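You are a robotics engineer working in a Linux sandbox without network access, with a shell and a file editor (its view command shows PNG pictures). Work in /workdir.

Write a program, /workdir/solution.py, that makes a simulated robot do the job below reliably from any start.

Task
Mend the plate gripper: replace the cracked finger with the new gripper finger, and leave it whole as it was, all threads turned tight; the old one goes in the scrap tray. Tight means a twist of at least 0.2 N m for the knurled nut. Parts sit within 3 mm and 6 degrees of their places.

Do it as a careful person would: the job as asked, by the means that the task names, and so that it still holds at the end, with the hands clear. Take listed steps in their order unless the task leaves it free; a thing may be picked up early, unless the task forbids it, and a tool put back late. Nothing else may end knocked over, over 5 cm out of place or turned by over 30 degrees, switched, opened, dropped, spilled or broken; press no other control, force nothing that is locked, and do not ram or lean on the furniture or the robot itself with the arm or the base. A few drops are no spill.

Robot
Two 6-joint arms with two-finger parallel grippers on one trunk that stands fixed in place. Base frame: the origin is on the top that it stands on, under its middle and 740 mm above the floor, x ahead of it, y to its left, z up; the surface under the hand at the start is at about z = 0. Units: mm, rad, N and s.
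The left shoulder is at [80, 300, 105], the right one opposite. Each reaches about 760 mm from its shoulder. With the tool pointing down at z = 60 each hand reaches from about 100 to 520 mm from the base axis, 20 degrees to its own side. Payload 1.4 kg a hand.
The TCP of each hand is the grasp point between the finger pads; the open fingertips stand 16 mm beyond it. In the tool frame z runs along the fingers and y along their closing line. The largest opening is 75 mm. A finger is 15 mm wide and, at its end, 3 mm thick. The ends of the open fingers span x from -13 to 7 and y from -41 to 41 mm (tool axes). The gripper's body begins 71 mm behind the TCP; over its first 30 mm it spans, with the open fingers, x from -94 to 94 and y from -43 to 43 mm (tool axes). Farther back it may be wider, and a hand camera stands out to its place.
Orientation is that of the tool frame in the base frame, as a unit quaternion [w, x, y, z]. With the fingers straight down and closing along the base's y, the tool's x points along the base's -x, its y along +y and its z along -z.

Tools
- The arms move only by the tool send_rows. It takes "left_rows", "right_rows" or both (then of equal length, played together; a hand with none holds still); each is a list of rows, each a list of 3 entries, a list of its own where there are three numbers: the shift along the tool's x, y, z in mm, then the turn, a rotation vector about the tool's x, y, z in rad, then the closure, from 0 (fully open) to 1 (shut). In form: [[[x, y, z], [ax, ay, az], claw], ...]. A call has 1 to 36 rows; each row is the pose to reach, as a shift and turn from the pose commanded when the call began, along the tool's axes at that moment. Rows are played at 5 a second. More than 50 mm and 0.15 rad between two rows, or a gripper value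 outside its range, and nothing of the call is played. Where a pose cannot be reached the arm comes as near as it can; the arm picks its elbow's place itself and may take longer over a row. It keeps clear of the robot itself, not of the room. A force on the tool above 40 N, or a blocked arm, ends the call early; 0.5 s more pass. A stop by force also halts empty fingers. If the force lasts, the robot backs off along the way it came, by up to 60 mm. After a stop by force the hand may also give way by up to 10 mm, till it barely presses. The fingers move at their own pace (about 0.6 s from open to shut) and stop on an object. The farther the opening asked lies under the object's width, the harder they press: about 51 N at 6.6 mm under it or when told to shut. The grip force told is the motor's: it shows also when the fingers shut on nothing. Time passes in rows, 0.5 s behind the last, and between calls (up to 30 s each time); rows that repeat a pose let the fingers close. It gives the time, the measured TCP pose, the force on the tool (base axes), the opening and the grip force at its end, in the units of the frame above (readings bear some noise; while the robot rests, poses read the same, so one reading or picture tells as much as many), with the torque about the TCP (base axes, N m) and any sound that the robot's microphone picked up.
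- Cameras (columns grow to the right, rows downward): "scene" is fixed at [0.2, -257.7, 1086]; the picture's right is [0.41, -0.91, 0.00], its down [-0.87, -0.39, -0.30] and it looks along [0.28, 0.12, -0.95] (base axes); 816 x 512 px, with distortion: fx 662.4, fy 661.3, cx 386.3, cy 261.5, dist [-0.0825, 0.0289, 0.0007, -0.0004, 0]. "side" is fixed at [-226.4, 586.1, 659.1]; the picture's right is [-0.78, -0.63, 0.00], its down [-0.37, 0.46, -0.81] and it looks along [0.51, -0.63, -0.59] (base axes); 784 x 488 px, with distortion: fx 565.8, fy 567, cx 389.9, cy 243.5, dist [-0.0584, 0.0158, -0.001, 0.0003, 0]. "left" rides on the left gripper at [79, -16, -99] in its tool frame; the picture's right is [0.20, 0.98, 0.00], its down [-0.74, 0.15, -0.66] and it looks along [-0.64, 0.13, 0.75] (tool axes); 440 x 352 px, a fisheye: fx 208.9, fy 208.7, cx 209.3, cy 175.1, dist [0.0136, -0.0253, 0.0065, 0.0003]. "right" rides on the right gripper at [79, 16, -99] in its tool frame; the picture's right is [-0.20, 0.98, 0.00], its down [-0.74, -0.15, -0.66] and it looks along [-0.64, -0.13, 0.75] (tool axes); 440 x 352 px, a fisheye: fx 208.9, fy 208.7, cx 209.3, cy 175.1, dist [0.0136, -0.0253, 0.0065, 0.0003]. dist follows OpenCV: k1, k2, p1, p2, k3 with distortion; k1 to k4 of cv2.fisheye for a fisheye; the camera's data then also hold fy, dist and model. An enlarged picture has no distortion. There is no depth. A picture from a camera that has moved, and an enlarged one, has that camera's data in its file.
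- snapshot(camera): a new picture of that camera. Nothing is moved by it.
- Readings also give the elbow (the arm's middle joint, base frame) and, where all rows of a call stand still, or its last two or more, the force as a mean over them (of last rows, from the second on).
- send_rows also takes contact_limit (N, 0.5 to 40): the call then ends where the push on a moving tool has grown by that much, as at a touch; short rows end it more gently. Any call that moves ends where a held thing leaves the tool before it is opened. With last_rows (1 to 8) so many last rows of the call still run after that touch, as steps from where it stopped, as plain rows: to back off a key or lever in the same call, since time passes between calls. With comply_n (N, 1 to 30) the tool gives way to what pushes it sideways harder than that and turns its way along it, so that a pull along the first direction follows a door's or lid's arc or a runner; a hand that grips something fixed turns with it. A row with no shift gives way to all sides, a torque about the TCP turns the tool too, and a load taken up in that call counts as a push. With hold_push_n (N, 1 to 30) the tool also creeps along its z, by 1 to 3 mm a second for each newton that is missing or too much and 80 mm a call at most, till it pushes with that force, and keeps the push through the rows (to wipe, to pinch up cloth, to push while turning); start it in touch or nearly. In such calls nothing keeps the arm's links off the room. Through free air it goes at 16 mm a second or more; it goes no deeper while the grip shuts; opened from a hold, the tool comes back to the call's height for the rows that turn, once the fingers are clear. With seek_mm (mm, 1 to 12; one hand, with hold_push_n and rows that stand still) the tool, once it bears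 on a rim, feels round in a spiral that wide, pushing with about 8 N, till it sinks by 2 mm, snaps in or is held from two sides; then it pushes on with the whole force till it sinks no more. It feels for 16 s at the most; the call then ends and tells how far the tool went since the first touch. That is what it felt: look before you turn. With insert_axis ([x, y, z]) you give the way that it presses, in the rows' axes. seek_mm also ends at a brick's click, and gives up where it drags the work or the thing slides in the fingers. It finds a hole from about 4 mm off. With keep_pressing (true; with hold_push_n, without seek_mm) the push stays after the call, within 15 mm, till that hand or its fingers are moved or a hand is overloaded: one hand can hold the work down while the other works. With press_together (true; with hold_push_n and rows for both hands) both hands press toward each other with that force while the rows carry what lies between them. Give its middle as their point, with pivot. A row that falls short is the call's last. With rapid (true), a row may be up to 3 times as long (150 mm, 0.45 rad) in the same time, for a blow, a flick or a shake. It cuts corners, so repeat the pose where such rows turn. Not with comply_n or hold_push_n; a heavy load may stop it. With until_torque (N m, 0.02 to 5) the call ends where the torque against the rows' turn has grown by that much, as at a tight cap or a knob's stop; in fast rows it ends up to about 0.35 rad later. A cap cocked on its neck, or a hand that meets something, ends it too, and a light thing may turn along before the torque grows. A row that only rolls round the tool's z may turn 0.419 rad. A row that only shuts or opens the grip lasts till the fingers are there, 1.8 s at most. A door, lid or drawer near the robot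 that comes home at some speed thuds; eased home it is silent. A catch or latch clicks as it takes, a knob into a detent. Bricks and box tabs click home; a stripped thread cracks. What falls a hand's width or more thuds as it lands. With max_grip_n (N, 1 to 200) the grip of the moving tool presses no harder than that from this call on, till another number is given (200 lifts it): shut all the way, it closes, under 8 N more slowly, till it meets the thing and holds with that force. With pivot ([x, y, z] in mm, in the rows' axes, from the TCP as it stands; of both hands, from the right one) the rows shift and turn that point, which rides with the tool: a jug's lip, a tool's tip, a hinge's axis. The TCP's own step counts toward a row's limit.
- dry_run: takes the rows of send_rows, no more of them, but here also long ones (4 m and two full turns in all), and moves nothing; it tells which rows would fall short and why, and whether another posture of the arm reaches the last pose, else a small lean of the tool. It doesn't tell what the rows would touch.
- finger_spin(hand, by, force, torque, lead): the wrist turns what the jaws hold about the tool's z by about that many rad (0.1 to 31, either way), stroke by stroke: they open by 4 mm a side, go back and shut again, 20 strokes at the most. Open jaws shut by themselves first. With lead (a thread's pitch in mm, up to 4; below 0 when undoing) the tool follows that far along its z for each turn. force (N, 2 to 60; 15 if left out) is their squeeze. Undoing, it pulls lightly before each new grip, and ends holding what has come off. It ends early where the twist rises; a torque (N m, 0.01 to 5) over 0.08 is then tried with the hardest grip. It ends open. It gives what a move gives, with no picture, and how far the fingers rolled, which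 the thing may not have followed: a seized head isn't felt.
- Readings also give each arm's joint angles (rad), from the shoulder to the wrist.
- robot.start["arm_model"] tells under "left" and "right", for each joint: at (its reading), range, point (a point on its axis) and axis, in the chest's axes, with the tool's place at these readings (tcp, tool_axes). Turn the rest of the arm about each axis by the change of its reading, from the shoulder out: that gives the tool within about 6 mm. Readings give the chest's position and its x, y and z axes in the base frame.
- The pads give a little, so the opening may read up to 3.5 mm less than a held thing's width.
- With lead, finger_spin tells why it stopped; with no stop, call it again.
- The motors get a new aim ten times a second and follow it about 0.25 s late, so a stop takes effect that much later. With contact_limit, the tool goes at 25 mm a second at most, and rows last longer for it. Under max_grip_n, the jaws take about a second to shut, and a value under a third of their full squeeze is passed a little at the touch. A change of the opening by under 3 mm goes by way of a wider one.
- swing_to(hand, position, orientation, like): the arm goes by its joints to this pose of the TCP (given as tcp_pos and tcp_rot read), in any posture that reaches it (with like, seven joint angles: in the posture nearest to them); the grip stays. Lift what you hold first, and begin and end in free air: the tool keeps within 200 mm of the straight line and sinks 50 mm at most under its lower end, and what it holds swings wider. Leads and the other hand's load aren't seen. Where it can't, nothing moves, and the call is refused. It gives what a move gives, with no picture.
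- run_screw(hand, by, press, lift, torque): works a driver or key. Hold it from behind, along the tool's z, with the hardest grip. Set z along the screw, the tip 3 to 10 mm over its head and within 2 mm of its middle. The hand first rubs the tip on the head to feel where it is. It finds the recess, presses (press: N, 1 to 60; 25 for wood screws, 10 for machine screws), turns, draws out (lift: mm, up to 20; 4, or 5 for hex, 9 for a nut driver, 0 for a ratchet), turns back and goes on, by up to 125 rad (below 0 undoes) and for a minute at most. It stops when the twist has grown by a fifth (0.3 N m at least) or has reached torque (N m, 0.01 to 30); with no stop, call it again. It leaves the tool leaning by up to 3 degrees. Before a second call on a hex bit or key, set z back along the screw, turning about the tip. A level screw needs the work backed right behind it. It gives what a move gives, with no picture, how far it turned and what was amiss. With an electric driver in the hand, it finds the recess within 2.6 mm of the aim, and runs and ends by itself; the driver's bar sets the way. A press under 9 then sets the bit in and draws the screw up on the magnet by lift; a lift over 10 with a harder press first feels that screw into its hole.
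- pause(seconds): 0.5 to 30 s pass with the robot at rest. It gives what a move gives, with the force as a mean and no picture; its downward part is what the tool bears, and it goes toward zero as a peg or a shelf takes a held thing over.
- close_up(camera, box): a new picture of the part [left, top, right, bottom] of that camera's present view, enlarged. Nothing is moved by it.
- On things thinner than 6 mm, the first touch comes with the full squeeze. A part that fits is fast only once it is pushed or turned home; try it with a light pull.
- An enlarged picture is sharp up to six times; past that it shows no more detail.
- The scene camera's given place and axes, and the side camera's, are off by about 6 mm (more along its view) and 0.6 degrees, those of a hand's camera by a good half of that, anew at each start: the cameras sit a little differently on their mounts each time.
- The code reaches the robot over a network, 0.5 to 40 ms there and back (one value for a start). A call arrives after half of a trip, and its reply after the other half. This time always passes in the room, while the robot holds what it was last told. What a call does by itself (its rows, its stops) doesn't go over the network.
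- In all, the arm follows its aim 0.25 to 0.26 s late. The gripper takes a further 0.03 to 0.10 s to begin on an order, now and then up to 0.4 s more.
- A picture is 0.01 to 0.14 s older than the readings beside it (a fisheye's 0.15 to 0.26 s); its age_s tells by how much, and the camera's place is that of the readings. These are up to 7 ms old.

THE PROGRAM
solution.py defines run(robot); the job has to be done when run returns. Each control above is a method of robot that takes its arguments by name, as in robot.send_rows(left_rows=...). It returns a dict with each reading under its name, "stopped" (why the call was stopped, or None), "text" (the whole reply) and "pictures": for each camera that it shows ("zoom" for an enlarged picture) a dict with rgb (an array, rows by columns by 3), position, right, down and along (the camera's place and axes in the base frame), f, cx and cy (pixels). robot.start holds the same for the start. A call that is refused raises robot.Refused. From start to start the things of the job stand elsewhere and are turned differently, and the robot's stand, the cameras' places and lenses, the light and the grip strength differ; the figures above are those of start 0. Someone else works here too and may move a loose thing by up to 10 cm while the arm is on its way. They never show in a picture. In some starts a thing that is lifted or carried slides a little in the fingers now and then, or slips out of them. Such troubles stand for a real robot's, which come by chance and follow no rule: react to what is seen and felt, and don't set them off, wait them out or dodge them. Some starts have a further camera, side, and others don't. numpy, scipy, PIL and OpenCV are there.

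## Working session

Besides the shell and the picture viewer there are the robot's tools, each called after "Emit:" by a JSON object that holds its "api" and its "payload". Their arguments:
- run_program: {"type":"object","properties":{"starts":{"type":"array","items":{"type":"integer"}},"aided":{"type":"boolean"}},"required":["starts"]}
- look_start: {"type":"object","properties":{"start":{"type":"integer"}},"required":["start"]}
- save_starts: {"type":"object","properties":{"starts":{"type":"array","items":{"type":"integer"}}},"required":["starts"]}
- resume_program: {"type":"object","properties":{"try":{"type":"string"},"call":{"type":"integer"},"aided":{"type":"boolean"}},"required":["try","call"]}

Start 0 reads:
clock: 0.0
left_tcp_pos: [398.2, 293.1, 113.8]
left_tcp_rot: [-0.004, -0.003, 1.0, -0.006]
left_contact_force: [0.2, 0.6, -0.2]
left_torque: [-0.01, -0.01, 0.02]
left_gripper_width: 75.1
left_grip_force: 0.2
left_joint angles: [0.012, 0.438, 0.0, 1.335, 1.377, 1.559, 0.016]
left_elbow: [189.6, 298.5, 343.9]
right_tcp_pos: [398.3, -293.4, 122.3]
right_tcp_rot: [-0.008, 0.004, 1.0, 0.008]
right_contact_force: [-0.4, -0.2, 0.1]
right_torque: [0.02, -0.02, -0.03]
right_gripper_width: 74.9
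right_grip_force: 0.1
right_joint angles: [0.009, 0.449, 0.0, 1.288, 1.421, 1.555, 0.017]
right_elbow: [194.6, -300.0, 347.1]
chest position: [0.1, -0.0, 104.8]
chest axes: [[1.0, 0.0, 0.0], [0.0, 1.0, 0.0], [0.0, 0.0, 1.0]]
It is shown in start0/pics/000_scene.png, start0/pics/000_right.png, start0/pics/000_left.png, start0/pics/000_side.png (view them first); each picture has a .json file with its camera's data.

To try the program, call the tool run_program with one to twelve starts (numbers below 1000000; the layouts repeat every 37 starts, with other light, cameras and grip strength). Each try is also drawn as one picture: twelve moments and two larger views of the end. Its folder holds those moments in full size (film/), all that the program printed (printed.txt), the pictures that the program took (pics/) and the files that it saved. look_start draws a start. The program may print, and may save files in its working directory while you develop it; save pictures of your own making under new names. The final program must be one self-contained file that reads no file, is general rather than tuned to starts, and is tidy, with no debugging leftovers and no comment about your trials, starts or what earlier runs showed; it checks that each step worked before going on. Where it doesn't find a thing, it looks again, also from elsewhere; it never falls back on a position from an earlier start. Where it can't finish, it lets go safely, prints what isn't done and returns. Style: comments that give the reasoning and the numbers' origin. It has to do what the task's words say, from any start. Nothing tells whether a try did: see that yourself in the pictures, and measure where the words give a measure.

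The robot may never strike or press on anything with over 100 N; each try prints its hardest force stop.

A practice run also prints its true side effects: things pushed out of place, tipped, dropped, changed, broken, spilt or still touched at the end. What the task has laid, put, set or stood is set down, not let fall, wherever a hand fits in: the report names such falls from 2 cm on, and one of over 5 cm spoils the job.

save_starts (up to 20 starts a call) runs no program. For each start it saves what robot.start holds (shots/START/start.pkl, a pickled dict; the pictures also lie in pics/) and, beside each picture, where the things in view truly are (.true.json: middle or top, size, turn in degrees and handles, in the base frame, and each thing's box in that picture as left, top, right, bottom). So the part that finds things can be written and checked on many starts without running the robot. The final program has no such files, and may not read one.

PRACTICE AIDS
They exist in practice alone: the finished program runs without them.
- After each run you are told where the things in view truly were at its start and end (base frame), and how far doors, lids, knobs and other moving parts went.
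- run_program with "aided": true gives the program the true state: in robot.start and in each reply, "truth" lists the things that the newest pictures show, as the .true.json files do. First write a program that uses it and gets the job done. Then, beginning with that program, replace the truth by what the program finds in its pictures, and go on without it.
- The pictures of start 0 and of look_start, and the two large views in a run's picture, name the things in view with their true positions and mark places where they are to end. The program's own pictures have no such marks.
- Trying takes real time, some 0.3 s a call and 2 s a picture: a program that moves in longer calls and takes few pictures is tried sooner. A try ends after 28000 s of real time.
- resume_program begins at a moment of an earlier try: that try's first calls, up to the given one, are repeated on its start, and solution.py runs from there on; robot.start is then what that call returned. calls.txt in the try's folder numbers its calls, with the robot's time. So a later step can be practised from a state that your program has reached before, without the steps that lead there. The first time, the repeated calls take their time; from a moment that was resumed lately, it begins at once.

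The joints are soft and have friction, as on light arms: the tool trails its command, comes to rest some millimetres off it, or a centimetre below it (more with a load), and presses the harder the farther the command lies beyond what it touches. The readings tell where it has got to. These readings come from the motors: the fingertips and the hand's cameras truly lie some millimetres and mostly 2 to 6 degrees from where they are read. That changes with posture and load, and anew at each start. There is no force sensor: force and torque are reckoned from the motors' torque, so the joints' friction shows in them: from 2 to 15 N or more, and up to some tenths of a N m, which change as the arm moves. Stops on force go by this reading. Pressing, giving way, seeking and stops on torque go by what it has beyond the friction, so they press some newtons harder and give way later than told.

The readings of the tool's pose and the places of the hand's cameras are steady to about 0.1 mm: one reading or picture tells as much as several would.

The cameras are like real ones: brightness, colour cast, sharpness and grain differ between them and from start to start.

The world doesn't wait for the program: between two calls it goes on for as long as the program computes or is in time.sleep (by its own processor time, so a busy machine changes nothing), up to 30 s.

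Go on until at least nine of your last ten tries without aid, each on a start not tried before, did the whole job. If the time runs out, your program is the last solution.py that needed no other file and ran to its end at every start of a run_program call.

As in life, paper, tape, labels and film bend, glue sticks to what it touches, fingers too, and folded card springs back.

```bash
cd /workdir; ls -laR . | head -50; for f in start0/pics/*.json; do echo $f; cat $f; echo; done; nproc; free -g; python3 -c "import cv2, scipy, numpy, sys; print(cv2.__version__, scipy.__version__, numpy.__version__, sys.version)"; pip list 2>/dev/null
```

```text
.:
total 16
drwxr-xr-x  4 agent agent 4096 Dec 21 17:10 .
drwxr-xr-x 22 root  root  4096 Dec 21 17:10 ..
drwxr-xr-x  2 agent agent 4096 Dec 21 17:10 pics
drwxr-xr-x  3 agent agent 4096 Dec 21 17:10 start0

./pics:
total 8
drwxr-xr-x 2 agent agent 4096 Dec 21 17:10 .
drwxr-xr-x 4 agent agent 4096 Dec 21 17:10 ..

./start0:
total 12
drwxr-xr-x 3 agent agent 4096 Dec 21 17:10 .
drwxr-xr-x 4 agent agent 4096 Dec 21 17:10 ..
drwxr-xr-x 2 agent agent 4096 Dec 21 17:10 pics

./start0/pics:
total 1464
drwxr-xr-x 2 agent agent   4096 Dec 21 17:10 .
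drwxr-xr-x 3 agent agent   4096 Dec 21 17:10 ..
-rw-r--r-- 1 agent agent    271 Jan  1  1970 000_left.json
-rw-r--r-- 1 agent agent 186291 Jan  1  1970 000_left.png
-rw-r--r-- 1 agent agent    272 Jan  1  1970 000_right.json
-rw-r--r-- 1 agent agent 206644 Jan  1  1970 000_right.png
-rw-r--r-- 1 agent agent    274 Jan  1  1970 000_scene.json
-rw-r--r-- 1 agent agent 551711 Jan  1  1970 000_scene.png
-rw-r--r-- 1 agent agent    275 Jan  1  1970 000_side.json
-rw-r--r-- 1 agent agent 522335 Jan  1  1970 000_side.png
start0/pics/000_left.json
{"position": [319.5, 277.7, 213.6], "right": [-0.2084, 0.978, -0.0125], "down": [0.7426, 0.1665, 0.6487], "along": [0.6366, 0.1259, -0.7609], "f": 208.9, "cx": 209.3, "cy": 175.1, "fy": 208.7, "dist": [0.0136, -0.0253, 0.0065, 0.0003], "model": "fisheye", "age_s": 0.183}
start0/pics/000_right.json
{"position": [320.2, -279.0, 222.7], "right": [0.2103, 0.9776, 0.0117], "down": [0.7472, -0.1683, 0.643], "along": [0.6306, -0.1265, -0.7658], "f": 208.9, "cx": 209.3, "cy": 175.1, "fy": 208.7, "dist": [0.0136, -0.0253, 0.0065, 0.0003], "model": "fisheye", "age_s": 0.154}
start0/pics/000_scene.json
{"position": [0.2, -257.7, 1086.0], "right": [0.4121, -0.9111, 0.0], "down": [-0.8684, -0.3927, -0.3027], "along": [0.2758, 0.1247, -0.9531], "f": 662.4, "cx": 386.3, "cy": 261.5, "fy": 661.3, "dist": [-0.0825, 0.0289, 0.0007, -0.0004, 0], "model": "radial", "age_s": 0.088}
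start0/pics/000_side.json
{"position": [-226.4, 586.1, 659.1], "right": [-0.7791, -0.6269, 0.0], "down": [-0.3707, 0.4607, -0.8064], "along": [0.5056, -0.6283, -0.5913], "f": 565.8, "cx": 389.9, "cy": 243.5, "fy": 567.0, "dist": [-0.0584, 0.0158, -0.001, 0.0003, 0], "model": "radial", "age_s": 0.064}
2
               total        used        free      shared  buff/cache   available
Mem:               3           0           3           0           0           3
Swap:              0           0           0
4.12.0 1.16.1 2.3.5 3.13.15 (main, Aug  5 2026, 12:25:43) [GCC 15.3.0]
```

View /workdir/start0/pics/000_scene.png

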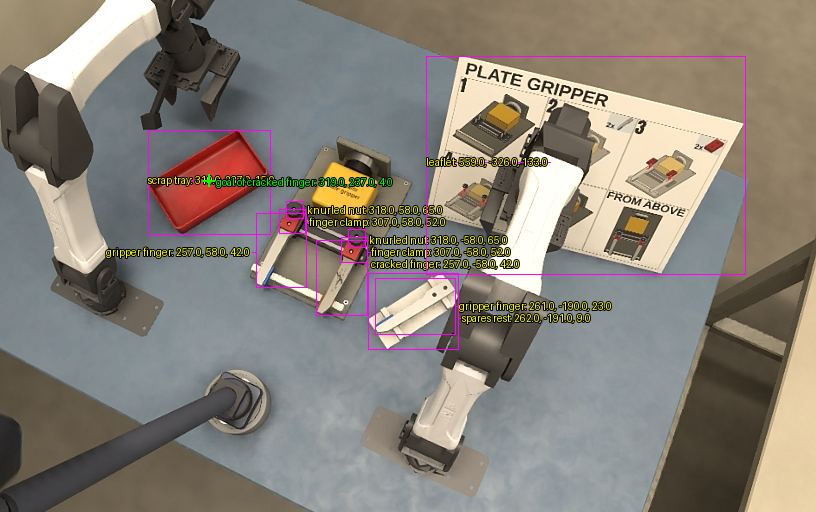

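View /workdir/start0/pics/000_right.png

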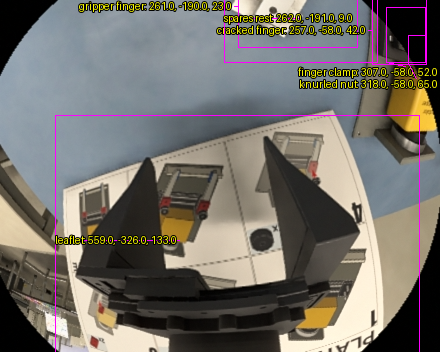

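View /workdir/start0/pics/000_left.png

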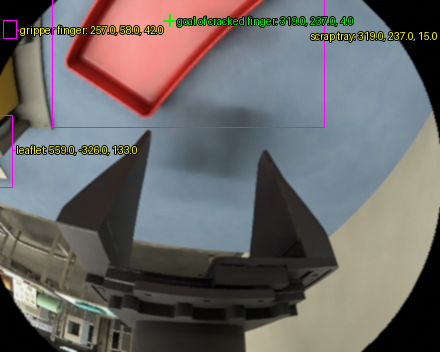

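View /workdir/start0/pics/000_side.png

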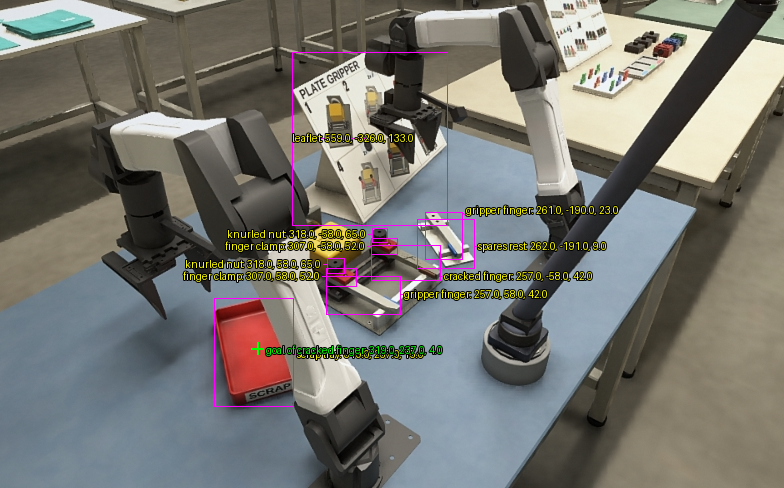

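Emit:
{"api": "save_starts", "payload": {"starts": [0,1,2,3,4,5,6,7,8,9,10,11,12,13,14,15,16,17,18,19]}}

```text
shots/0: start.pkl, pics/000_scene.true.json, pics/000_right.true.json, pics/000_left.true.json, pics/000_side.true.json
shots/1: start.pkl, pics/000_scene.true.json, pics/000_right.true.json, pics/000_left.true.json, pics/000_side.true.json
shots/2: start.pkl, pics/000_scene.true.json, pics/000_right.true.json, pics/000_left.true.json, pics/000_side.true.json
shots/3: start.pkl, pics/000_scene.true.json, pics/000_right.true.json, pics/000_left.true.json, pics/000_side.true.json
shots/4: start.pkl, pics/000_scene.true.json, pics/000_right.true.json, pics/000_left.true.json, pics/000_side.true.json
shots/5: start.pkl, pics/000_scene.true.json, pics/000_right.true.json, pics/000_left.true.json, pics/000_side.true.json
shots/6: start.pkl, pics/000_scene.true.json, pics/000_right.true.json, pics/000_left.true.json, pics/000_side.true.json
start 7: the simulator could not run this start; take another
shots/8: start.pkl, pics/000_scene.true.json, pics/000_right.true.json, pics/000_left.true.json, pics/000_side.true.json
shots/9: start.pkl, pics/000_scene.true.json, pics/000_right.true.json, pics/000_left.true.json, pics/000_side.true.json
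shots/10: start.pkl, pics/000_scene.true.json, pics/000_right.true.json, pics/000_left.true.json, pics/000_side.true.json
shots/11: start.pkl, pics/000_scene.true.json, pics/000_right.true.json, pics/000_left.true.json, pics/000_side.true.json
shots/12: start.pkl, pics/000_scene.true.json, pics/000_right.true.json, pics/000_left.true.json, pics/000_side.true.json
shots/13: start.pkl, pics/000_scene.true.json, pics/000_right.true.json, pics/000_left.true.json, pics/000_side.true.json
shots/14: start.pkl, pics/000_scene.true.json, pics/000_right.true.json, pics/000_left.true.json, pics/000_side.true.json
shots/15: start.pkl, pics/000_scene.true.json, pics/000_right.true.json, pics/000_left.true.json, pics/000_side.true.json
shots/16: start.pkl, pics/000_scene.true.json, pics/000_right.true.json, pics/000_left.true.json, pics/000_side.true.json
shots/17: start.pkl, pics/000_scene.true.json, pics/000_right.true.json, pics/000_left.true.json, pics/000_side.true.json
shots/18: start.pkl, pics/000_scene.true.json, pics/000_right.true.json, pics/000_left.true.json, pics/000_side.true.json
shots/19: start.pkl, pics/000_scene.true.json, pics/000_right.true.json, pics/000_left.true.json, pics/000_side.true.json
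```

```bash
cd /workdir; ls -R shots/0; cat shots/0/pics/000_scene.true.json; python3 -c "
import pickle, numpy as np
d=pickle.load(open('shots/0/start.pkl','rb'))
for k,v in d.items():
    if k=='pictures':
        for c,p in v.items(): print(c,{a:(b if a!='rgb' else b.shape) for a,b in p.items()})
    else: print(k, v)
"
```

```text
shots/0:
pics
start.pkl

shots/0/pics:
000_left.json
000_left.png
000_left.true.json
000_right.json
000_right.png
000_right.true.json
000_scene.json
000_scene.png
000_scene.true.json
000_side.json
000_side.png
000_side.true.json
{"time_s": 0.0, "things": [{"name": "gripper finger", "centre": [257.0, 58.0, 42.0], "size": [24.0, 147.0, 11.0], "yaw": 90.0, "tilt": 180, "foot_top_z": [36.0, 47.0], "box": [256, 213, 306, 287]}, {"name": "finger clamp", "centre": [307.0, 58.0, 52.0], "size": [26.0, 44.0, 10.0], "yaw": -90.0, "tilt": 0, "foot_top_z": [47.0, 57.0], "box": [279, 209, 305, 233]}, {"name": "gripper finger", "centre": [261.0, -190.0, 23.0], "size": [24.0, 147.0, 11.0], "yaw": -122.0, "tilt": 0, "foot_top_z": [17.0, 28.0], "box": [375, 278, 455, 334]}, {"name": "finger clamp", "centre": [307.0, -58.0, 52.0], "size": [26.0, 44.0, 10.0], "yaw": -90.0, "tilt": 0, "foot_top_z": [47.0, 57.0], "box": [341, 237, 367, 262]}, {"name": "knurled nut", "centre": [318.0, 58.0, 65.0], "size": [27.0, 27.0, 17.0], "yaw": -90.0, "tilt": 0, "foot_top_z": [57.0, 74.0], "box": [286, 201, 303, 218]}, {"name": "knurled nut", "centre": [318.0, -58.0, 65.0], "size": [27.0, 27.0, 17.0], "yaw": -90.0, "tilt": 0, "foot_top_z": [57.0, 74.0], "box": [348, 229, 365, 247]}, {"name": "cracked finger", "centre": [257.0, -58.0, 42.0], "size": [24.0, 147.0, 11.0], "yaw": -90.0, "tilt": 0, "foot_top_z": [36.0, 47.0], "box": [316, 240, 367, 315]}, {"name": "scrap", "top":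 [319.0, 237.0, 4.0], "size": [104.0, 184.0], "yaw": -120.0}, {"name": "scrap tray", "centre": [319.0, 237.0, 15.0], "size": [110.0, 190.0, 30.0], "yaw": -120.0, "tilt": 0, "foot_top_z": [0.0, 30.0], "box": [148, 130, 270, 234]}, {"name": "leaflet", "centre": [559.0, -326.0, 133.0], "size": [420.0, 193.0, 265.0], "yaw": -80.0, "tilt": 0, "foot_top_z": [0.0, 265.0], "box": [426, 56, 745, 274]}, {"name": "spares rest", "centre": [262.0, -191.0, 9.0], "size": [60.0, 150.0, 17.0], "yaw": -122.0, "tilt": 0, "foot_top_z": [0.0, 17.0], "box": [368, 273, 458, 349]}]}stopped None
text clock: 0.0
left_tcp_pos: [398.2, 293.1, 113.8]
left_tcp_rot: [-0.004, -0.003, 1.0, -0.006]
left_contact_force: [0.2, 0.6, -0.2]
left_torque: [-0.01, -0.01, 0.02]
left_gripper_width: 75.1
left_grip_force: 0.2
left_joint angles: [0.012, 0.438, 0.0, 1.335, 1.377, 1.559, 0.016]
left_elbow: [189.6, 298.5, 343.9]
right_tcp_pos: [398.3, -293.4, 122.3]
right_tcp_rot: [-0.008, 0.004, 1.0, 0.008]
right_contact_force: [-0.4, -0.2, 0.1]
right_torque: [0.02, -0.02, -0.03]
right_gripper_width: 74.9
right_grip_force: 0.1
right_joint angles: [0.009, 0.449, 0.0, 1.288, 1.421, 1.555, 0.017]
right_elbow: [194.6, -300.0, 347.1]
chest position: [0.1, -0.0, 104.8]
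chest axes: [[1.0, 0.0, 0.0], [0.0, 1.0, 0.0], [0.0, 0.0, 1.0]]
clock 0.0
left_tcp_pos [398.2, 293.1, 113.8]
left_tcp_rot [-0.004, -0.003, 1.0, -0.006]
left_contact_force [0.2, 0.6, -0.2]
left_torque [-0.01, -0.01, 0.02]
left_gripper_width 75.1
left_grip_force 0.2
left_joint angles [0.012, 0.438, 0.0, 1.335, 1.377, 1.559, 0.016]
left_elbow [189.6, 298.5, 343.9]
right_tcp_pos [398.3, -293.4, 122.3]
right_tcp_rot [-0.008, 0.004, 1.0, 0.008]
right_contact_force [-0.4, -0.2, 0.1]
right_torque [0.02, -0.02, -0.03]
right_gripper_width 74.9
right_grip_force 0.1
right_joint angles [0.009, 0.449, 0.0, 1.288, 1.421, 1.555, 0.017]
right_elbow [194.6, -300.0, 347.1]
chest position [0.1, -0.0, 104.8]
chest axes [[1.0, 0.0, 0.0], [0.0, 1.0, 0.0], [0.0, 0.0, 1.0]]
scene {'position': array([ 2.000e-01, -2.577e+02,  1.086e+03]), 'right': array([ 0.4121, -0.9111,  0.    ]), 'down': array([-0.8684, -0.3927, -0.3027]), 'along': array([ 0.2758,  0.1247, -0.9531]), 'f': 662.4, 'cx': 386.3, 'cy': 261.5, 'fy': 661.3, 'dist': array([-0.0825,  0.0289,  0.0007, -0.0004,  0.    ]), 'model': 'radial', 'age_s': 0.088, 'rgb': (512, 816, 3)}
right {'position': array([ 320.2, -279. ,  222.7]), 'right': array([0.2103, 0.9776, 0.0117]), 'down': array([ 0.7472, -0.1683,  0.643 ]), 'along': array([ 0.6306, -0.1265, -0.7658]), 'f': 208.9, 'cx': 209.3, 'cy': 175.1, 'fy': 208.7, 'dist': array([ 0.0136, -0.0253,  0.0065,  0.0003]), 'model': 'fisheye', 'age_s': 0.154, 'rgb': (352, 440, 3)}
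left {'position': array([319.5, 277.7, 213.6]), 'right': array([-0.2084,  0.978 , -0.0125]), 'down': array([0.7426, 0.1665, 0.6487]), 'along': array([ 0.6366,  0.1259, -0.7609]), 'f': 208.9, 'cx': 209.3, 'cy': 175.1, 'fy': 208.7, 'dist': array([ 0.0136, -0.0253,  0.0065,  0.0003]), 'model': 'fisheye', 'age_s': 0.183, 'rgb': (352, 440, 3)}
side {'position': array([-226.4,  586.1,  659.1]), 'right': array([-0.7791, -0.6269,  0.    ]), 'down': array([-0.3707,  0.4607, -0.8064]), 'along': array([ 0.5056, -0.6283, -0.5913]), 'f': 565.8, 'cx': 389.9, 'cy': 243.5, 'fy': 567.0, 'dist': array([-0.0584,  0.0158, -0.001 ,  0.0003,  0.    ]), 'model': 'radial', 'age_s': 0.064, 'rgb': (488, 784, 3)}
arm_model {'left': {'at': [0.01187, 0.43773, 0.0, 1.33535, 1.37672, 1.55771, 0.01658], 'range': [[-2.58309, 3.01942], [-1.53589, 2.05949], [0.0, 0.0], [0.03491, 3.05433], [-1.53589, 1.53589], [0.03491, 3.10669], [-2.05949, 2.05949]], 'point': [[60.0, 300.0, -40.9], [80.0, 299.7, 0.0], [80.0, 299.7, 0.0], [191.9, 298.4, 239.1], [443.9, 295.4, 248.7], [482.8, 295.0, 174.4], [443.0, 295.0, 139.4]], 'axis': [[0.0, 0.0, -1.0], [0.0118, 0.9999, 0.0], [0.0, 0.0, 0.0], [0.0118, 0.9999, 0.0], [0.0118, 0.9999, 0.0], [0.9999, -0.0118, -0.0081], [0.0082, 0.013, 0.9999]], 'slides': [False, False, False, False, False, False, False], 'tcp': [398.0, 293.1, 8.8], 'tool_axes': [[-1.0, -0.0047, 0.0083], [-0.0048, 0.9999, -0.0129], [-0.0082, -0.013, -0.9999]]}, 'right': {'at': [0.00908, 0.4482, 0.0, 1.28823, 1.4207, 1.55439, 0.0171], 'range': [[-2.58309, 3.01942], [-1.53589, 2.05949], [0.0, 0.0], [0.03491, 3.05433], [-1.53589, 1.53589], [0.03491, 3.10669], [-2.05949, 2.05949]], 'point': [[60.0, -300.0, -40.9], [80.0, -299.8, 0.0], [80.0, -299.8, 0.0], [194.4, -298.8, 238.0], [445.9, -296.5, 256.7], [484.3, -296.1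, 182.1], [444.2, -295.9, 147.5]], 'axis': [[0.0, 0.0, 1.0], [-0.0091, 1.0, 0.0], [0.0, 0.0, 0.0], [-0.0091, 1.0, 0.0], [-0.0091, 1.0, 0.0], [-0.9998, -0.0091, 0.0155], [-0.0157, 0.0162, -0.9997]], 'slides': [False, False, False, False, False, False, False], 'tcp': [398.2, -293.4, 17.2], 'tool_axes': [[-0.9998, 0.0079, 0.0158], [0.0082, 0.9998, 0.0161], [-0.0157, 0.0162, -0.9997]]}}
```

Emit:
{"api": "save_starts", "payload": {"starts": [20,21,22,23,24,25,26,27,28,29,30,31,32,33,34,35,36]}}

```text
shots/20: start.pkl, pics/000_scene.true.json, pics/000_right.true.json, pics/000_left.true.json, pics/000_side.true.json
shots/21: start.pkl, pics/000_scene.true.json, pics/000_right.true.json, pics/000_left.true.json, pics/000_side.true.json
shots/22: start.pkl, pics/000_scene.true.json, pics/000_right.true.json, pics/000_left.true.json, pics/000_side.true.json
shots/23: start.pkl, pics/000_scene.true.json, pics/000_right.true.json, pics/000_left.true.json, pics/000_side.true.json
shots/24: start.pkl, pics/000_scene.true.json, pics/000_right.true.json, pics/000_left.true.json, pics/000_side.true.json
shots/25: start.pkl, pics/000_scene.true.json, pics/000_right.true.json, pics/000_left.true.json, pics/000_side.true.json
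shots/26: start.pkl, pics/000_scene.true.json, pics/000_right.true.json, pics/000_left.true.json, pics/000_side.true.json
shots/27: start.pkl, pics/000_scene.true.json, pics/000_right.true.json, pics/000_left.true.json, pics/000_side.true.json
shots/28: start.pkl, pics/000_scene.true.json, pics/000_right.true.json, pics/000_left.true.json, pics/000_side.true.json
shots/29: start.pkl, pics/000_scene.true.json, pics/000_right.true.json, pics/000_left.true.json, pics/000_side.true.json
shots/30: start.pkl, pics/000_scene.true.json, pics/000_right.true.json, pics/000_left.true.json, pics/000_side.true.json
shots/31: start.pkl, pics/000_scene.true.json, pics/000_right.true.json, pics/000_left.true.json, pics/000_side.true.json
shots/32: start.pkl, pics/000_scene.true.json, pics/000_right.true.json, pics/000_left.true.json, pics/000_side.true.json
shots/33: start.pkl, pics/000_scene.true.json, pics/000_right.true.json, pics/000_left.true.json, pics/000_side.true.json
shots/34: start.pkl, pics/000_scene.true.json, pics/000_right.true.json, pics/000_left.true.json, pics/000_side.true.json
shots/35: start.pkl, pics/000_scene.true.json, pics/000_right.true.json, pics/000_left.true.json, pics/000_side.true.json
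shots/36: start.pkl, pics/000_scene.true.json, pics/000_right.true.json, pics/000_left.true.json, pics/000_side.true.json
```

```bash
cd /workdir; mkdir -p w; cat > w/sum.py <<'E'
import pickle, json, glob, os, numpy as np, cv2
ims=[]
for s in range(37):
    if not os.path.exists(f'shots/{s}'): continue
    d=pickle.load(open(f'shots/{s}/start.pkl','rb'))
    t=json.load(open(f'shots/{s}/pics/000_scene.true.json'))['things']
    print('==',s, list(d['pictures']), d['pictures']['scene']['position'], d['left_tcp_pos'], d['right_tcp_pos'], d['chest position'])
    print('   ', '; '.join(f"{x['name'][:9]} {[int(v) for v in x.get('centre',x.get('top'))]} {x['yaw']:.0f} t{x.get('tilt')}" for x in t if x['name']!='scrap'))
    im=d['pictures']['scene']['rgb'].copy()
    im=cv2.resize(im,(612,384),interpolation=cv2.INTER_AREA)
    cv2.putText(im,str(s),(5,25),0,0.9,(255,255,0),2)
    ims.append(im)
for k in range(3):
    cv2.imwrite(f'w/m{k}.png',np.vstack([np.hstack(ims[k*12+r*3:k*12+r*3+3]) for r in range(4)])[...,::-1])
E
python3 w/sum.py
```

```text
== 0 ['scene', 'right', 'left', 'side'] [ 2.000e-01 -2.577e+02  1.086e+03] [398.2, 293.1, 113.8] [398.3, -293.4, 122.3] [0.1, -0.0, 104.8]
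    gripper f [257, 58, 42] 90 t180; finger cl [307, 58, 52] -90 t0; gripper f [261, -190, 23] -122 t0; finger cl [307, -58, 52] -90 t0; knurled n [318, 58, 65] -90 t0; knurled n [318, -58, 65] -90 t0; cracked f [257, -58, 42] -90 t0; scrap tra [319, 237, 15] -120 t0; leaflet [559, -326, 133] -80 t0; spares re [262, -191, 9] -122 t0
== 1 ['scene', 'right', 'left', 'side'] [-191.9  -36.4 1391.9] [397.0, 293.6, 112.9] [398.5, -294.0, 121.0] [0.1, -0.1, 104.9]
    gripper f [257, 8, 42] 90 t180; finger cl [307, 8, 52] -90 t0; gripper f [302, -218, 23] -97 t0; finger cl [307, -108, 52] -90 t0; knurled n [318, 8, 65] -90 t0; knurled n [318, -108, 65] -90 t0; cracked f [257, -108, 42] -90 t0; spares re [304, -219, 9] -97 t0; leaflet [600, -306, 133] -93 t0; scrap tra [211, 155, 15] -112 t0
== 2 ['scene', 'right', 'left', 'side'] [  20.3  -18.6 1055.5] [397.6, 292.8, 117.9] [397.3, -293.4, 124.9] [-0.0, 0.1, 105.2]
    gripper f [257, 108, 42] 90 t180; finger cl [307, 108, 52] -90 t0; gripper f [241, -104, 23] -102 t0; finger cl [307, -8, 52] -90 t0; knurled n [318, 108, 65] -90 t0; knurled n [318, -8, 65] -90 t0; cracked f [257, -8, 42] -90 t0; scrap tra [298, 275, 15] -107 t0; leaflet [595, -216, 133] -96 t0; spares re [242, -104, 9] -102 t0
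== 3 ['scene', 'right', 'left', 'side'] [ 529.5  -18.6 1082.3] [397.4, 293.6, 111.4] [399.1, -293.5, 121.1] [0.0, -0.1, 105.0]
    gripper f [379, 34, 42] -135 t180; finger cl [343, 70, 52] 45 t0; gripper f [576, 91, 23] 43 t0; finger cl [425, 152, 52] 45 t0; knurled n [335, 78, 65] 45 t0; knurled n [417, 160, 65] 45 t0; cracked f [461, 116, 42] 45 t0; leaflet [453, 511, 133] 32 t0; spares re [575, 92, 9] 43 t0; scrap tra [218, 27, 15] 62 t0
== 4 ['scene', 'right', 'left', 'side'] [ 213.5   75.7 1128.5] [398.2, 292.9, 112.5] [398.4, -293.3, 121.4] [0.0, -0.2, 105.1]
    gripper f [257, 8, 42] 90 t180; finger cl [307, 8, 52] -90 t0; gripper f [196, -202, 23] -117 t0; finger cl [307, -108, 52] -90 t0; knurled n [318, 8, 65] -90 t0; knurled n [318, -108, 65] -90 t0; cracked f [257, -108, 42] -90 t0; leaflet [555, -344, 133] -78 t0; spares re [197, -203, 9] -117 t0; scrap tra [217, 131, 15] -81 t0
== 5 ['scene', 'right', 'left', 'side'] [ -17.7 -271.2 1017.3] [397.3, 293.0, 114.1] [398.3, -293.8, 121.8] [-0.1, 0.1, 105.0]
    gripper f [257, 58, 42] 90 t180; finger cl [307, 58, 52] -90 t0; gripper f [299, -172, 23] -117 t0; finger cl [307, -58, 52] -90 t0; knurled n [318, 58, 65] -90 t0; knurled n [318, -58, 65] -90 t0; cracked f [257, -58, 42] -90 t0; scrap tra [395, 192, 15] -81 t0; spares re [301, -173, 9] -117 t0; leaflet [610, -230, 133] -84 t0
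== 6 ['scene', 'right', 'left', 'side'] [  87.3 -111.9 1079. ] [397.6, 292.7, 113.2] [398.8, -293.3, 121.6] [0.0, -0.0, 105.0]
    gripper f [257, 8, 42] 90 t180; finger cl [307, 8, 52] -90 t0; gripper f [388, -216, 23] -97 t0; finger cl [307, -108, 52] -90 t0; knurled n [318, 8, 65] -90 t0; knurled n [318, -108, 65] -90 t0; cracked f [257, -108, 42] -90 t0; spares re [390, -216, 9] -97 t0; scrap tra [305, 167, 15] -107 t0; leaflet [600, -250, 133] -85 t0
== 8 ['scene', 'right', 'left', 'side'] [-190.2 -141.7 1370.3] [398.4, 292.8, 120.7] [396.8, -293.3, 125.4] [-0.2, 0.1, 105.1]
    gripper f [257, 8, 42] 90 t180; finger cl [307, 8, 52] -90 t0; gripper f [296, -204, 23] -103 t0; finger cl [307, -108, 52] -90 t0; knurled n [318, 8, 65] -90 t0; knurled n [318, -108, 65] -90 t0; cracked f [257, -108, 42] -90 t0; leaflet [562, -344, 133] -98 t0; spares re [297, -204, 9] -103 t0; scrap tra [282, 146, 15] -96 t0
== 9 ['scene', 'right', 'left', 'side'] [  24.   137.  1039.3] [397.1, 293.5, 113.2] [397.8, -293.1, 121.4] [-0.1, -0.2, 105.0]
    gripper f [257, 8, 42] 90 t180; finger cl [307, 8, 52] -90 t0; gripper f [192, -204, 23] -110 t0; finger cl [307, -108, 52] -90 t0; knurled n [318, 8, 65] -90 t0; knurled n [318, -108, 65] -90 t0; cracked f [257, -108, 42] -90 t0; leaflet [575, -224, 133] -95 t0; scrap tra [237, 150, 15] -83 t0; spares re [194, -205, 9] -110 t0
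== 10 ['scene', 'right', 'left', 'side'] [ -86.1 -140.2 1091.5] [397.8, 293.2, 115.8] [306.5, -293.6, 123.6] [0.1, -0.1, 105.0]
    gripper f [257, 8, 42] 90 t180; finger cl [307, 8, 52] -90 t0; gripper f [221, -217, 23] -68 t0; finger cl [307, -108, 52] -90 t0; knurled n [318, 8, 65] -90 t0; knurled n [318, -108, 65] -90 t0; cracked f [257, -108, 42] -90 t0; spares re [222, -216, 9] -68 t0; scrap tra [272, 186, 15] -73 t0; leaflet [511, -404, 133] -79 t0
== 11 ['scene', 'right', 'left', 'side'] [-69.5 122.4 982.1] [397.9, 293.0, 118.9] [388.0, -219.9, 125.5] [0.2, 0.0, 104.9]
    gripper f [207, 108, 42] 90 t180; finger cl [257, 108, 52] -90 t0; gripper f [114, -94, 23] -94 t0; finger cl [257, -8, 52] -90 t0; knurled n [268, 108, 65] -90 t0; knurled n [268, -8, 65] -90 t0; cracked f [207, -8, 42] -90 t0; leaflet [531, -111, 133] -103 t0; scrap tra [265, 225, 15] -92 t0; spares re [116, -95, 9] -94 t0
== 12 ['scene', 'right', 'left', 'side'] [-175.3  -47.1 1372. ] [397.5, 293.2, 117.6] [398.4, -293.0, 124.8] [-0.0, -0.1, 105.0]
    gripper f [257, 8, 42] 90 t180; finger cl [307, 8, 52] -90 t0; gripper f [226, -193, 23] -99 t0; finger cl [307, -108, 52] -90 t0; knurled n [318, 8, 65] -90 t0; knurled n [318, -108, 65] -90 t0; cracked f [257, -108, 42] -90 t0; leaflet [511, -367, 133] -100 t0; spares re [228, -193, 9] -99 t0; scrap tra [233, 119, 15] -76 t0
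== 13 ['scene', 'right', 'left', 'side'] [  -8.   -86.9 1073.8] [398.1, 293.0, 113.6] [398.2, -293.8, 121.7] [0.0, -0.1, 105.0]
    gripper f [257, 108, 42] 90 t180; finger cl [307, 108, 52] -90 t0; gripper f [194, -121, 23] -80 t0; finger cl [307, -8, 52] -90 t0; knurled n [318, 108, 65] -90 t0; knurled n [318, -8, 65] -90 t0; cracked f [257, -8, 42] -90 t0; leaflet [512, -318, 133] -93 t0; scrap tra [262, 239, 15] -74 t0; spares re [195, -121, 9] -80 t0
== 14 ['scene', 'right', 'left', 'side'] [ -45.1 -236.7 1065.4] [398.8, 293.2, 115.6] [398.4, -293.3, 123.4] [-0.0, -0.2, 105.0]
    gripper f [257, 8, 42] 90 t180; finger cl [307, 8, 52] -90 t0; gripper f [220, -202, 23] -71 t0; finger cl [307, -108, 52] -90 t0; knurled n [318, 8, 65] -90 t0; knurled n [318, -108, 65] -90 t0; cracked f [257, -108, 42] -90 t0; leaflet [521, -353, 133] -89 t0; spares re [221, -202, 9] -71 t0; scrap tra [216, 136, 15] -84 t0
== 15 ['scene', 'right', 'left', 'side'] [ 119.9 -248.1 1084.7] [397.8, 293.9, 112.8] [398.0, -293.1, 121.3] [-0.1, 0.1, 104.8]
    gripper f [257, 108, 42] 90 t180; finger cl [307, 108, 52] -90 t0; gripper f [237, -121, 23] -112 t0; finger cl [307, -8, 52] -90 t0; knurled n [318, 108, 65] -90 t0; knurled n [318, -8, 65] -90 t0; cracked f [257, -8, 42] -90 t0; scrap tra [370, 205, 15] -86 t0; leaflet [552, -282, 133] -80 t0; spares re [238, -121, 9] -112 t0
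== 16 ['scene', 'right', 'left', 'side'] [  11.5 -205.8 1067.3] [398.7, 293.5, 112.4] [399.0, -293.8, 121.4] [-0.2, -0.1, 105.1]
    gripper f [207, 58, 42] 90 t180; finger cl [257, 58, 52] -90 t0; gripper f [270, -160, 23] -65 t0; finger cl [257, -58, 52] -90 t0; knurled n [268, 58, 65] -90 t0; knurled n [268, -58, 65] -90 t0; cracked f [207, -58, 42] -90 t0; leaflet [515, -337, 133] -98 t0; scrap tra [260, 194, 15] -89 t0; spares re [271, -160, 9] -65 t0
== 17 ['scene', 'right', 'left', 'side'] [-130.3 -180.7 1068.9] [397.9, 292.7, 113.6] [398.4, -294.4, 121.8] [-0.0, 0.2, 105.2]
    gripper f [257, 8, 42] 90 t180; finger cl [307, 8, 52] -90 t0; gripper f [244, -233, 23] -71 t0; finger cl [307, -108, 52] -90 t0; knurled n [318, 8, 65] -90 t0; knurled n [318, -108, 65] -90 t0; cracked f [257, -108, 42] -90 t0; leaflet [581, -366, 133] -86 t0; spares re [245, -232, 9] -71 t0; scrap tra [230, 171, 15] -125 t0
== 18 ['scene', 'right', 'left', 'side'] [  -7.2  -58.2 1057.1] [397.3, 292.7, 112.7] [397.2, -293.8, 121.1] [0.0, 0.1, 104.8]
    gripper f [257, 8, 42] 90 t180; finger cl [307, 8, 52] -90 t0; gripper f [165, -178, 23] -112 t0; finger cl [307, -108, 52] -90 t0; knurled n [318, 8, 65] -90 t0; knurled n [318, -108, 65] -90 t0; cracked f [257, -108, 42] -90 t0; leaflet [586, -241, 133] -98 t0; scrap tra [217, 164, 15] -115 t0; spares re [166, -179, 9] -112 t0
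== 19 ['scene', 'right', 'left', 'side'] [  65.1 -258.9 1038.2] [397.6, 293.1, 111.9] [398.7, -294.3, 121.1] [-0.2, 0.3, 105.0]
    gripper f [257, 58, 42] 90 t180; finger cl [307, 58, 52] -90 t0; gripper f [227, -132, 23] -88 t0; finger cl [307, -58, 52] -90 t0; knurled n [318, 58, 65] -90 t0; knurled n [318, -58, 65] -90 t0; cracked f [257, -58, 42] -90 t0; scrap tra [294, 228, 15] -100 t0; leaflet [569, -259, 133] -96 t0; spares re [228, -132, 9] -88 t0
== 20 ['scene', 'right', 'left', 'side'] [ 178.8 -140.5 1126.4] [397.5, 292.9, 109.9] [398.5, -292.5, 121.3] [0.1, -0.2, 105.0]
    gripper f [257, 8, 42] 90 t180; finger cl [307, 8, 52] -90 t0; gripper f [278, -190, 23] -76 t0; finger cl [307, -108, 52] -90 t0; knurled n [318, 8, 65] -90 t0; knurled n [318, -108, 65] -90 t0; cracked f [257, -108, 42] -90 t0; scrap tra [392, 179, 15] -92 t0; leaflet [560, -354, 133] -83 t0; spares re [279, -190, 9] -76 t0
== 21 ['scene', 'right', 'left', 'side'] [ 162.1   17.8 1130.8] [398.8, 293.7, 113.3] [397.5, -294.1, 121.6] [-0.0, 0.2, 105.0]
    gripper f [157, -42, 42] 90 t180; finger cl [207, -42, 52] -90 t0; gripper f [312, -261, 23] -103 t0; finger cl [207, -158, 52] -90 t0; knurled n [218, -42, 65] -90 t0; knurled n [218, -158, 65] -90 t0; cracked f [157, -158, 42] -90 t0; leaflet [529, -362, 133] -92 t0; spares re [314, -261, 9] -103 t0; scrap tra [191, 141, 15] -60 t0
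== 22 ['scene', 'right', 'left', 'side'] [  44.7  179.5 1004.8] [398.7, 293.7, 118.9] [397.1, -293.5, 125.8] [-0.0, 0.0, 105.1]
    gripper f [207, 8, 42] 90 t180; finger cl [257, 8, 52] -90 t0; gripper f [275, -216, 23] -90 t0; finger cl [257, -108, 52] -90 t0; knurled n [268, 8, 65] -90 t0; knurled n [268, -108, 65] -90 t0; cracked f [207, -108, 42] -90 t0; leaflet [528, -241, 133] -102 t0; spares re [276, -216, 9] -90 t0; scrap tra [242, 148, 15] -76 t0
== 23 ['scene', 'right', 'left', 'side'] [-174.6 -263.3 1395. ] [397.9, 294.1, 113.3] [398.7, -294.3, 121.5] [0.1, 0.1, 104.9]
    gripper f [207, 58, 42] 90 t180; finger cl [257, 58, 52] -90 t0; gripper f [211, -188, 23] -119 t0; finger cl [257, -58, 52] -90 t0; knurled n [268, 58, 65] -90 t0; knurled n [268, -58, 65] -90 t0; cracked f [207, -58, 42] -90 t0; scrap tra [336, 231, 15] -57 t0; leaflet [543, -344, 133] -98 t0; spares re [212, -189, 9] -119 t0
== 24 ['scene', 'right', 'left', 'side'] [-254.9 -212.3 1348.2] [397.3, 293.4, 116.5] [305.7, -294.3, 124.6] [0.1, -0.0, 105.0]
    gripper f [207, 58, 42] 90 t180; finger cl [257, 58, 52] -90 t0; gripper f [199, -123, 23] -91 t0; finger cl [257, -58, 52] -90 t0; knurled n [268, 58, 65] -90 t0; knurled n [268, -58, 65] -90 t0; cracked f [207, -58, 42] -90 t0; leaflet [433, -341, 133] -94 t0; scrap tra [289, 208, 15] -113 t0; spares re [201, -123, 9] -91 t0
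== 25 ['scene', 'right', 'left', 'side'] [  45.9 -143.9 1090.4] [397.0, 293.5, 103.5] [398.3, -294.4, 121.6] [-0.1, 0.1, 105.0]
    gripper f [257, 8, 42] 90 t180; finger cl [307, 8, 52] -90 t0; gripper f [253, -221, 23] -118 t0; finger cl [307, -108, 52] -90 t0; knurled n [318, 8, 65] -90 t0; knurled n [318, -108, 65] -90 t0; cracked f [257, -108, 42] -90 t0; leaflet [576, -373, 133] -103 t0; spares re [255, -222, 9] -118 t0; scrap tra [205, 109, 15] -89 t0
== 26 ['scene', 'right', 'left', 'side'] [  57.2  154.9 1010. ] [398.0, 294.0, 112.8] [397.8, -293.7, 121.7] [-0.1, -0.0, 104.9]
    gripper f [257, 8, 42] 90 t180; finger cl [307, 8, 52] -90 t0; gripper f [278, -243, 23] -73 t0; finger cl [307, -108, 52] -90 t0; knurled n [318, 8, 65] -90 t0; knurled n [318, -108, 65] -90 t0; cracked f [257, -108, 42] -90 t0; leaflet [541, -309, 133] -105 t0; spares re [280, -242, 9] -73 t0; scrap tra [286, 169, 15] -96 t0
== 27 ['scene', 'right', 'left', 'side'] [  38.7 -215.7 1047.6] [398.0, 294.0, 106.4] [398.1, -293.5, 120.5] [0.1, -0.3, 105.0]
    gripper f [257, 108, 42] 90 t180; finger cl [307, 108, 52] -90 t0; gripper f [358, -111, 23] -129 t0; finger cl [307, -8, 52] -90 t0; knurled n [318, 108, 65] -90 t0; knurled n [318, -8, 65] -90 t0; cracked f [257, -8, 42] -90 t0; scrap tra [402, 222, 15] -106 t0; leaflet [613, -271, 133] -95 t0; spares re [359, -112, 9] -129 t0
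== 28 ['scene', 'right', 'left', 'side'] [ -38.3 -151.1 1004.9] [398.5, 293.4, 115.5] [306.0, -293.5, 123.7] [0.0, -0.1, 105.1]
    gripper f [157, 158, 42] 90 t180; finger cl [207, 158, 52] -90 t0; gripper f [167, -82, 23] -120 t0; finger cl [207, 42, 52] -90 t0; knurled n [218, 158, 65] -90 t0; knurled n [218, 42, 65] -90 t0; cracked f [157, 42, 42] -90 t0; scrap tra [262, 303, 15] -94 t0; leaflet [453, -179, 133] -100 t0; spares re [169, -83, 9] -120 t0
== 29 ['scene', 'right', 'left', 'side'] [  28.5  -24.5 1092.9] [397.3, 293.4, 113.2] [398.5, -294.2, 121.7] [0.1, -0.0, 105.0]
    gripper f [257, 8, 42] 90 t180; finger cl [307, 8, 52] -90 t0; gripper f [223, -211, 23] -114 t0; finger cl [307, -108, 52] -90 t0; knurled n [318, 8, 65] -90 t0; knurled n [318, -108, 65] -90 t0; cracked f [257, -108, 42] -90 t0; leaflet [553, -371, 133] -97 t0; scrap tra [285, 187, 15] -95 t0; spares re [225, -212, 9] -114 t0
== 30 ['scene', 'right', 'left', 'side'] [  13.2   85.1 1029.8] [398.2, 293.3, 112.9] [398.2, -293.4, 121.6] [-0.1, -0.1, 105.1]
    gripper f [257, 58, 42] 90 t180; finger cl [307, 58, 52] -90 t0; gripper f [203, -166, 23] -80 t0; finger cl [307, -58, 52] -90 t0; knurled n [318, 58, 65] -90 t0; knurled n [318, -58, 65] -90 t0; cracked f [257, -58, 42] -90 t0; leaflet [512, -319, 133] -95 t0; scrap tra [422, 186, 15] -71 t0; spares re [205, -165, 9] -80 t0
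== 31 ['scene', 'right', 'left', 'side'] [ 312.4   32.7 1124. ] [398.5, 293.2, 113.1] [398.4, -293.0, 120.6] [-0.1, 0.0, 105.0]
    gripper f [257, 108, 42] 90 t180; finger cl [307, 108, 52] -90 t0; gripper f [235, -153, 23] -57 t0; finger cl [307, -8, 52] -90 t0; knurled n [318, 108, 65] -90 t0; knurled n [318, -8, 65] -90 t0; cracked f [257, -8, 42] -90 t0; scrap tra [302, 242, 15] -52 t0; leaflet [582, -287, 133] -86 t0; spares re [236, -152, 9] -57 t0
== 32 ['scene', 'right', 'left', 'side'] [ 111.4  -30.4 1039.9] [397.5, 292.7, 113.9] [398.8, -293.9, 121.0] [0.1, 0.1, 105.1]
    gripper f [257, 58, 42] 90 t180; finger cl [307, 58, 52] -90 t0; gripper f [268, -183, 23] -54 t0; finger cl [307, -58, 52] -90 t0; knurled n [318, 58, 65] -90 t0; knurled n [318, -58, 65] -90 t0; cracked f [257, -58, 42] -90 t0; scrap tra [243, 206, 15] -108 t0; spares re [270, -182, 9] -54 t0; leaflet [610, -180, 133] -97 t0
== 33 ['scene', 'right', 'left', 'side'] [ 393.3   26.6 1127.4] [397.9, 293.3, 113.3] [398.4, -293.5, 121.1] [0.1, -0.0, 104.9]
    gripper f [257, 58, 42] 90 t180; finger cl [307, 58, 52] -90 t0; gripper f [287, -182, 23] -105 t0; finger cl [307, -58, 52] -90 t0; knurled n [318, 58, 65] -90 t0; knurled n [318, -58, 65] -90 t0; cracked f [257, -58, 42] -90 t0; leaflet [560, -338, 133] -71 t0; scrap tra [267, 235, 15] -71 t0; spares re [288, -182, 9] -105 t0
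== 34 ['scene', 'right', 'left', 'side'] [ 138.8 -273.2 1055.2] [398.9, 293.0, 117.3] [306.3, -294.4, 125.2] [-0.1, -0.0, 104.9]
    gripper f [207, 58, 42] 90 t180; finger cl [257, 58, 52] -90 t0; gripper f [186, -193, 23] -69 t0; finger cl [257, -58, 52] -90 t0; knurled n [268, 58, 65] -90 t0; knurled n [268, -58, 65] -90 t0; cracked f [207, -58, 42] -90 t0; leaflet [454, -328, 133] -101 t0; scrap tra [281, 214, 15] -102 t0; spares re [187, -193, 9] -69 t0
== 35 ['scene', 'right', 'left', 'side'] [-23.5 -41.2 979.7] [396.7, 292.9, 115.9] [306.8, -293.5, 123.8] [0.0, -0.0, 105.0]
    gripper f [207, 108, 42] 90 t180; finger cl [257, 108, 52] -90 t0; gripper f [206, -119, 23] -123 t0; finger cl [257, -8, 52] -90 t0; knurled n [268, 108, 65] -90 t0; knurled n [268, -8, 65] -90 t0; cracked f [207, -8, 42] -90 t0; scrap tra [361, 268, 15] -61 t0; spares re [207, -120, 9] -123 t0; leaflet [509, -106, 133] -111 t0
== 36 ['scene', 'right', 'left', 'side'] [-115.2 -134.5 1082.2] [398.1, 293.3, 115.1] [306.5, -293.5, 124.0] [0.1, 0.1, 105.1]
    gripper f [157, 8, 42] 90 t180; finger cl [207, 8, 52] -90 t0; gripper f [223, -233, 23] -90 t0; finger cl [207, -108, 52] -90 t0; knurled n [218, 8, 65] -90 t0; knurled n [218, -108, 65] -90 t0; cracked f [157, -108, 42] -90 t0; spares re [224, -233, 9] -90 t0; leaflet [451, -390, 133] -96 t0; scrap tra [237, 180, 15] -73 t0
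```

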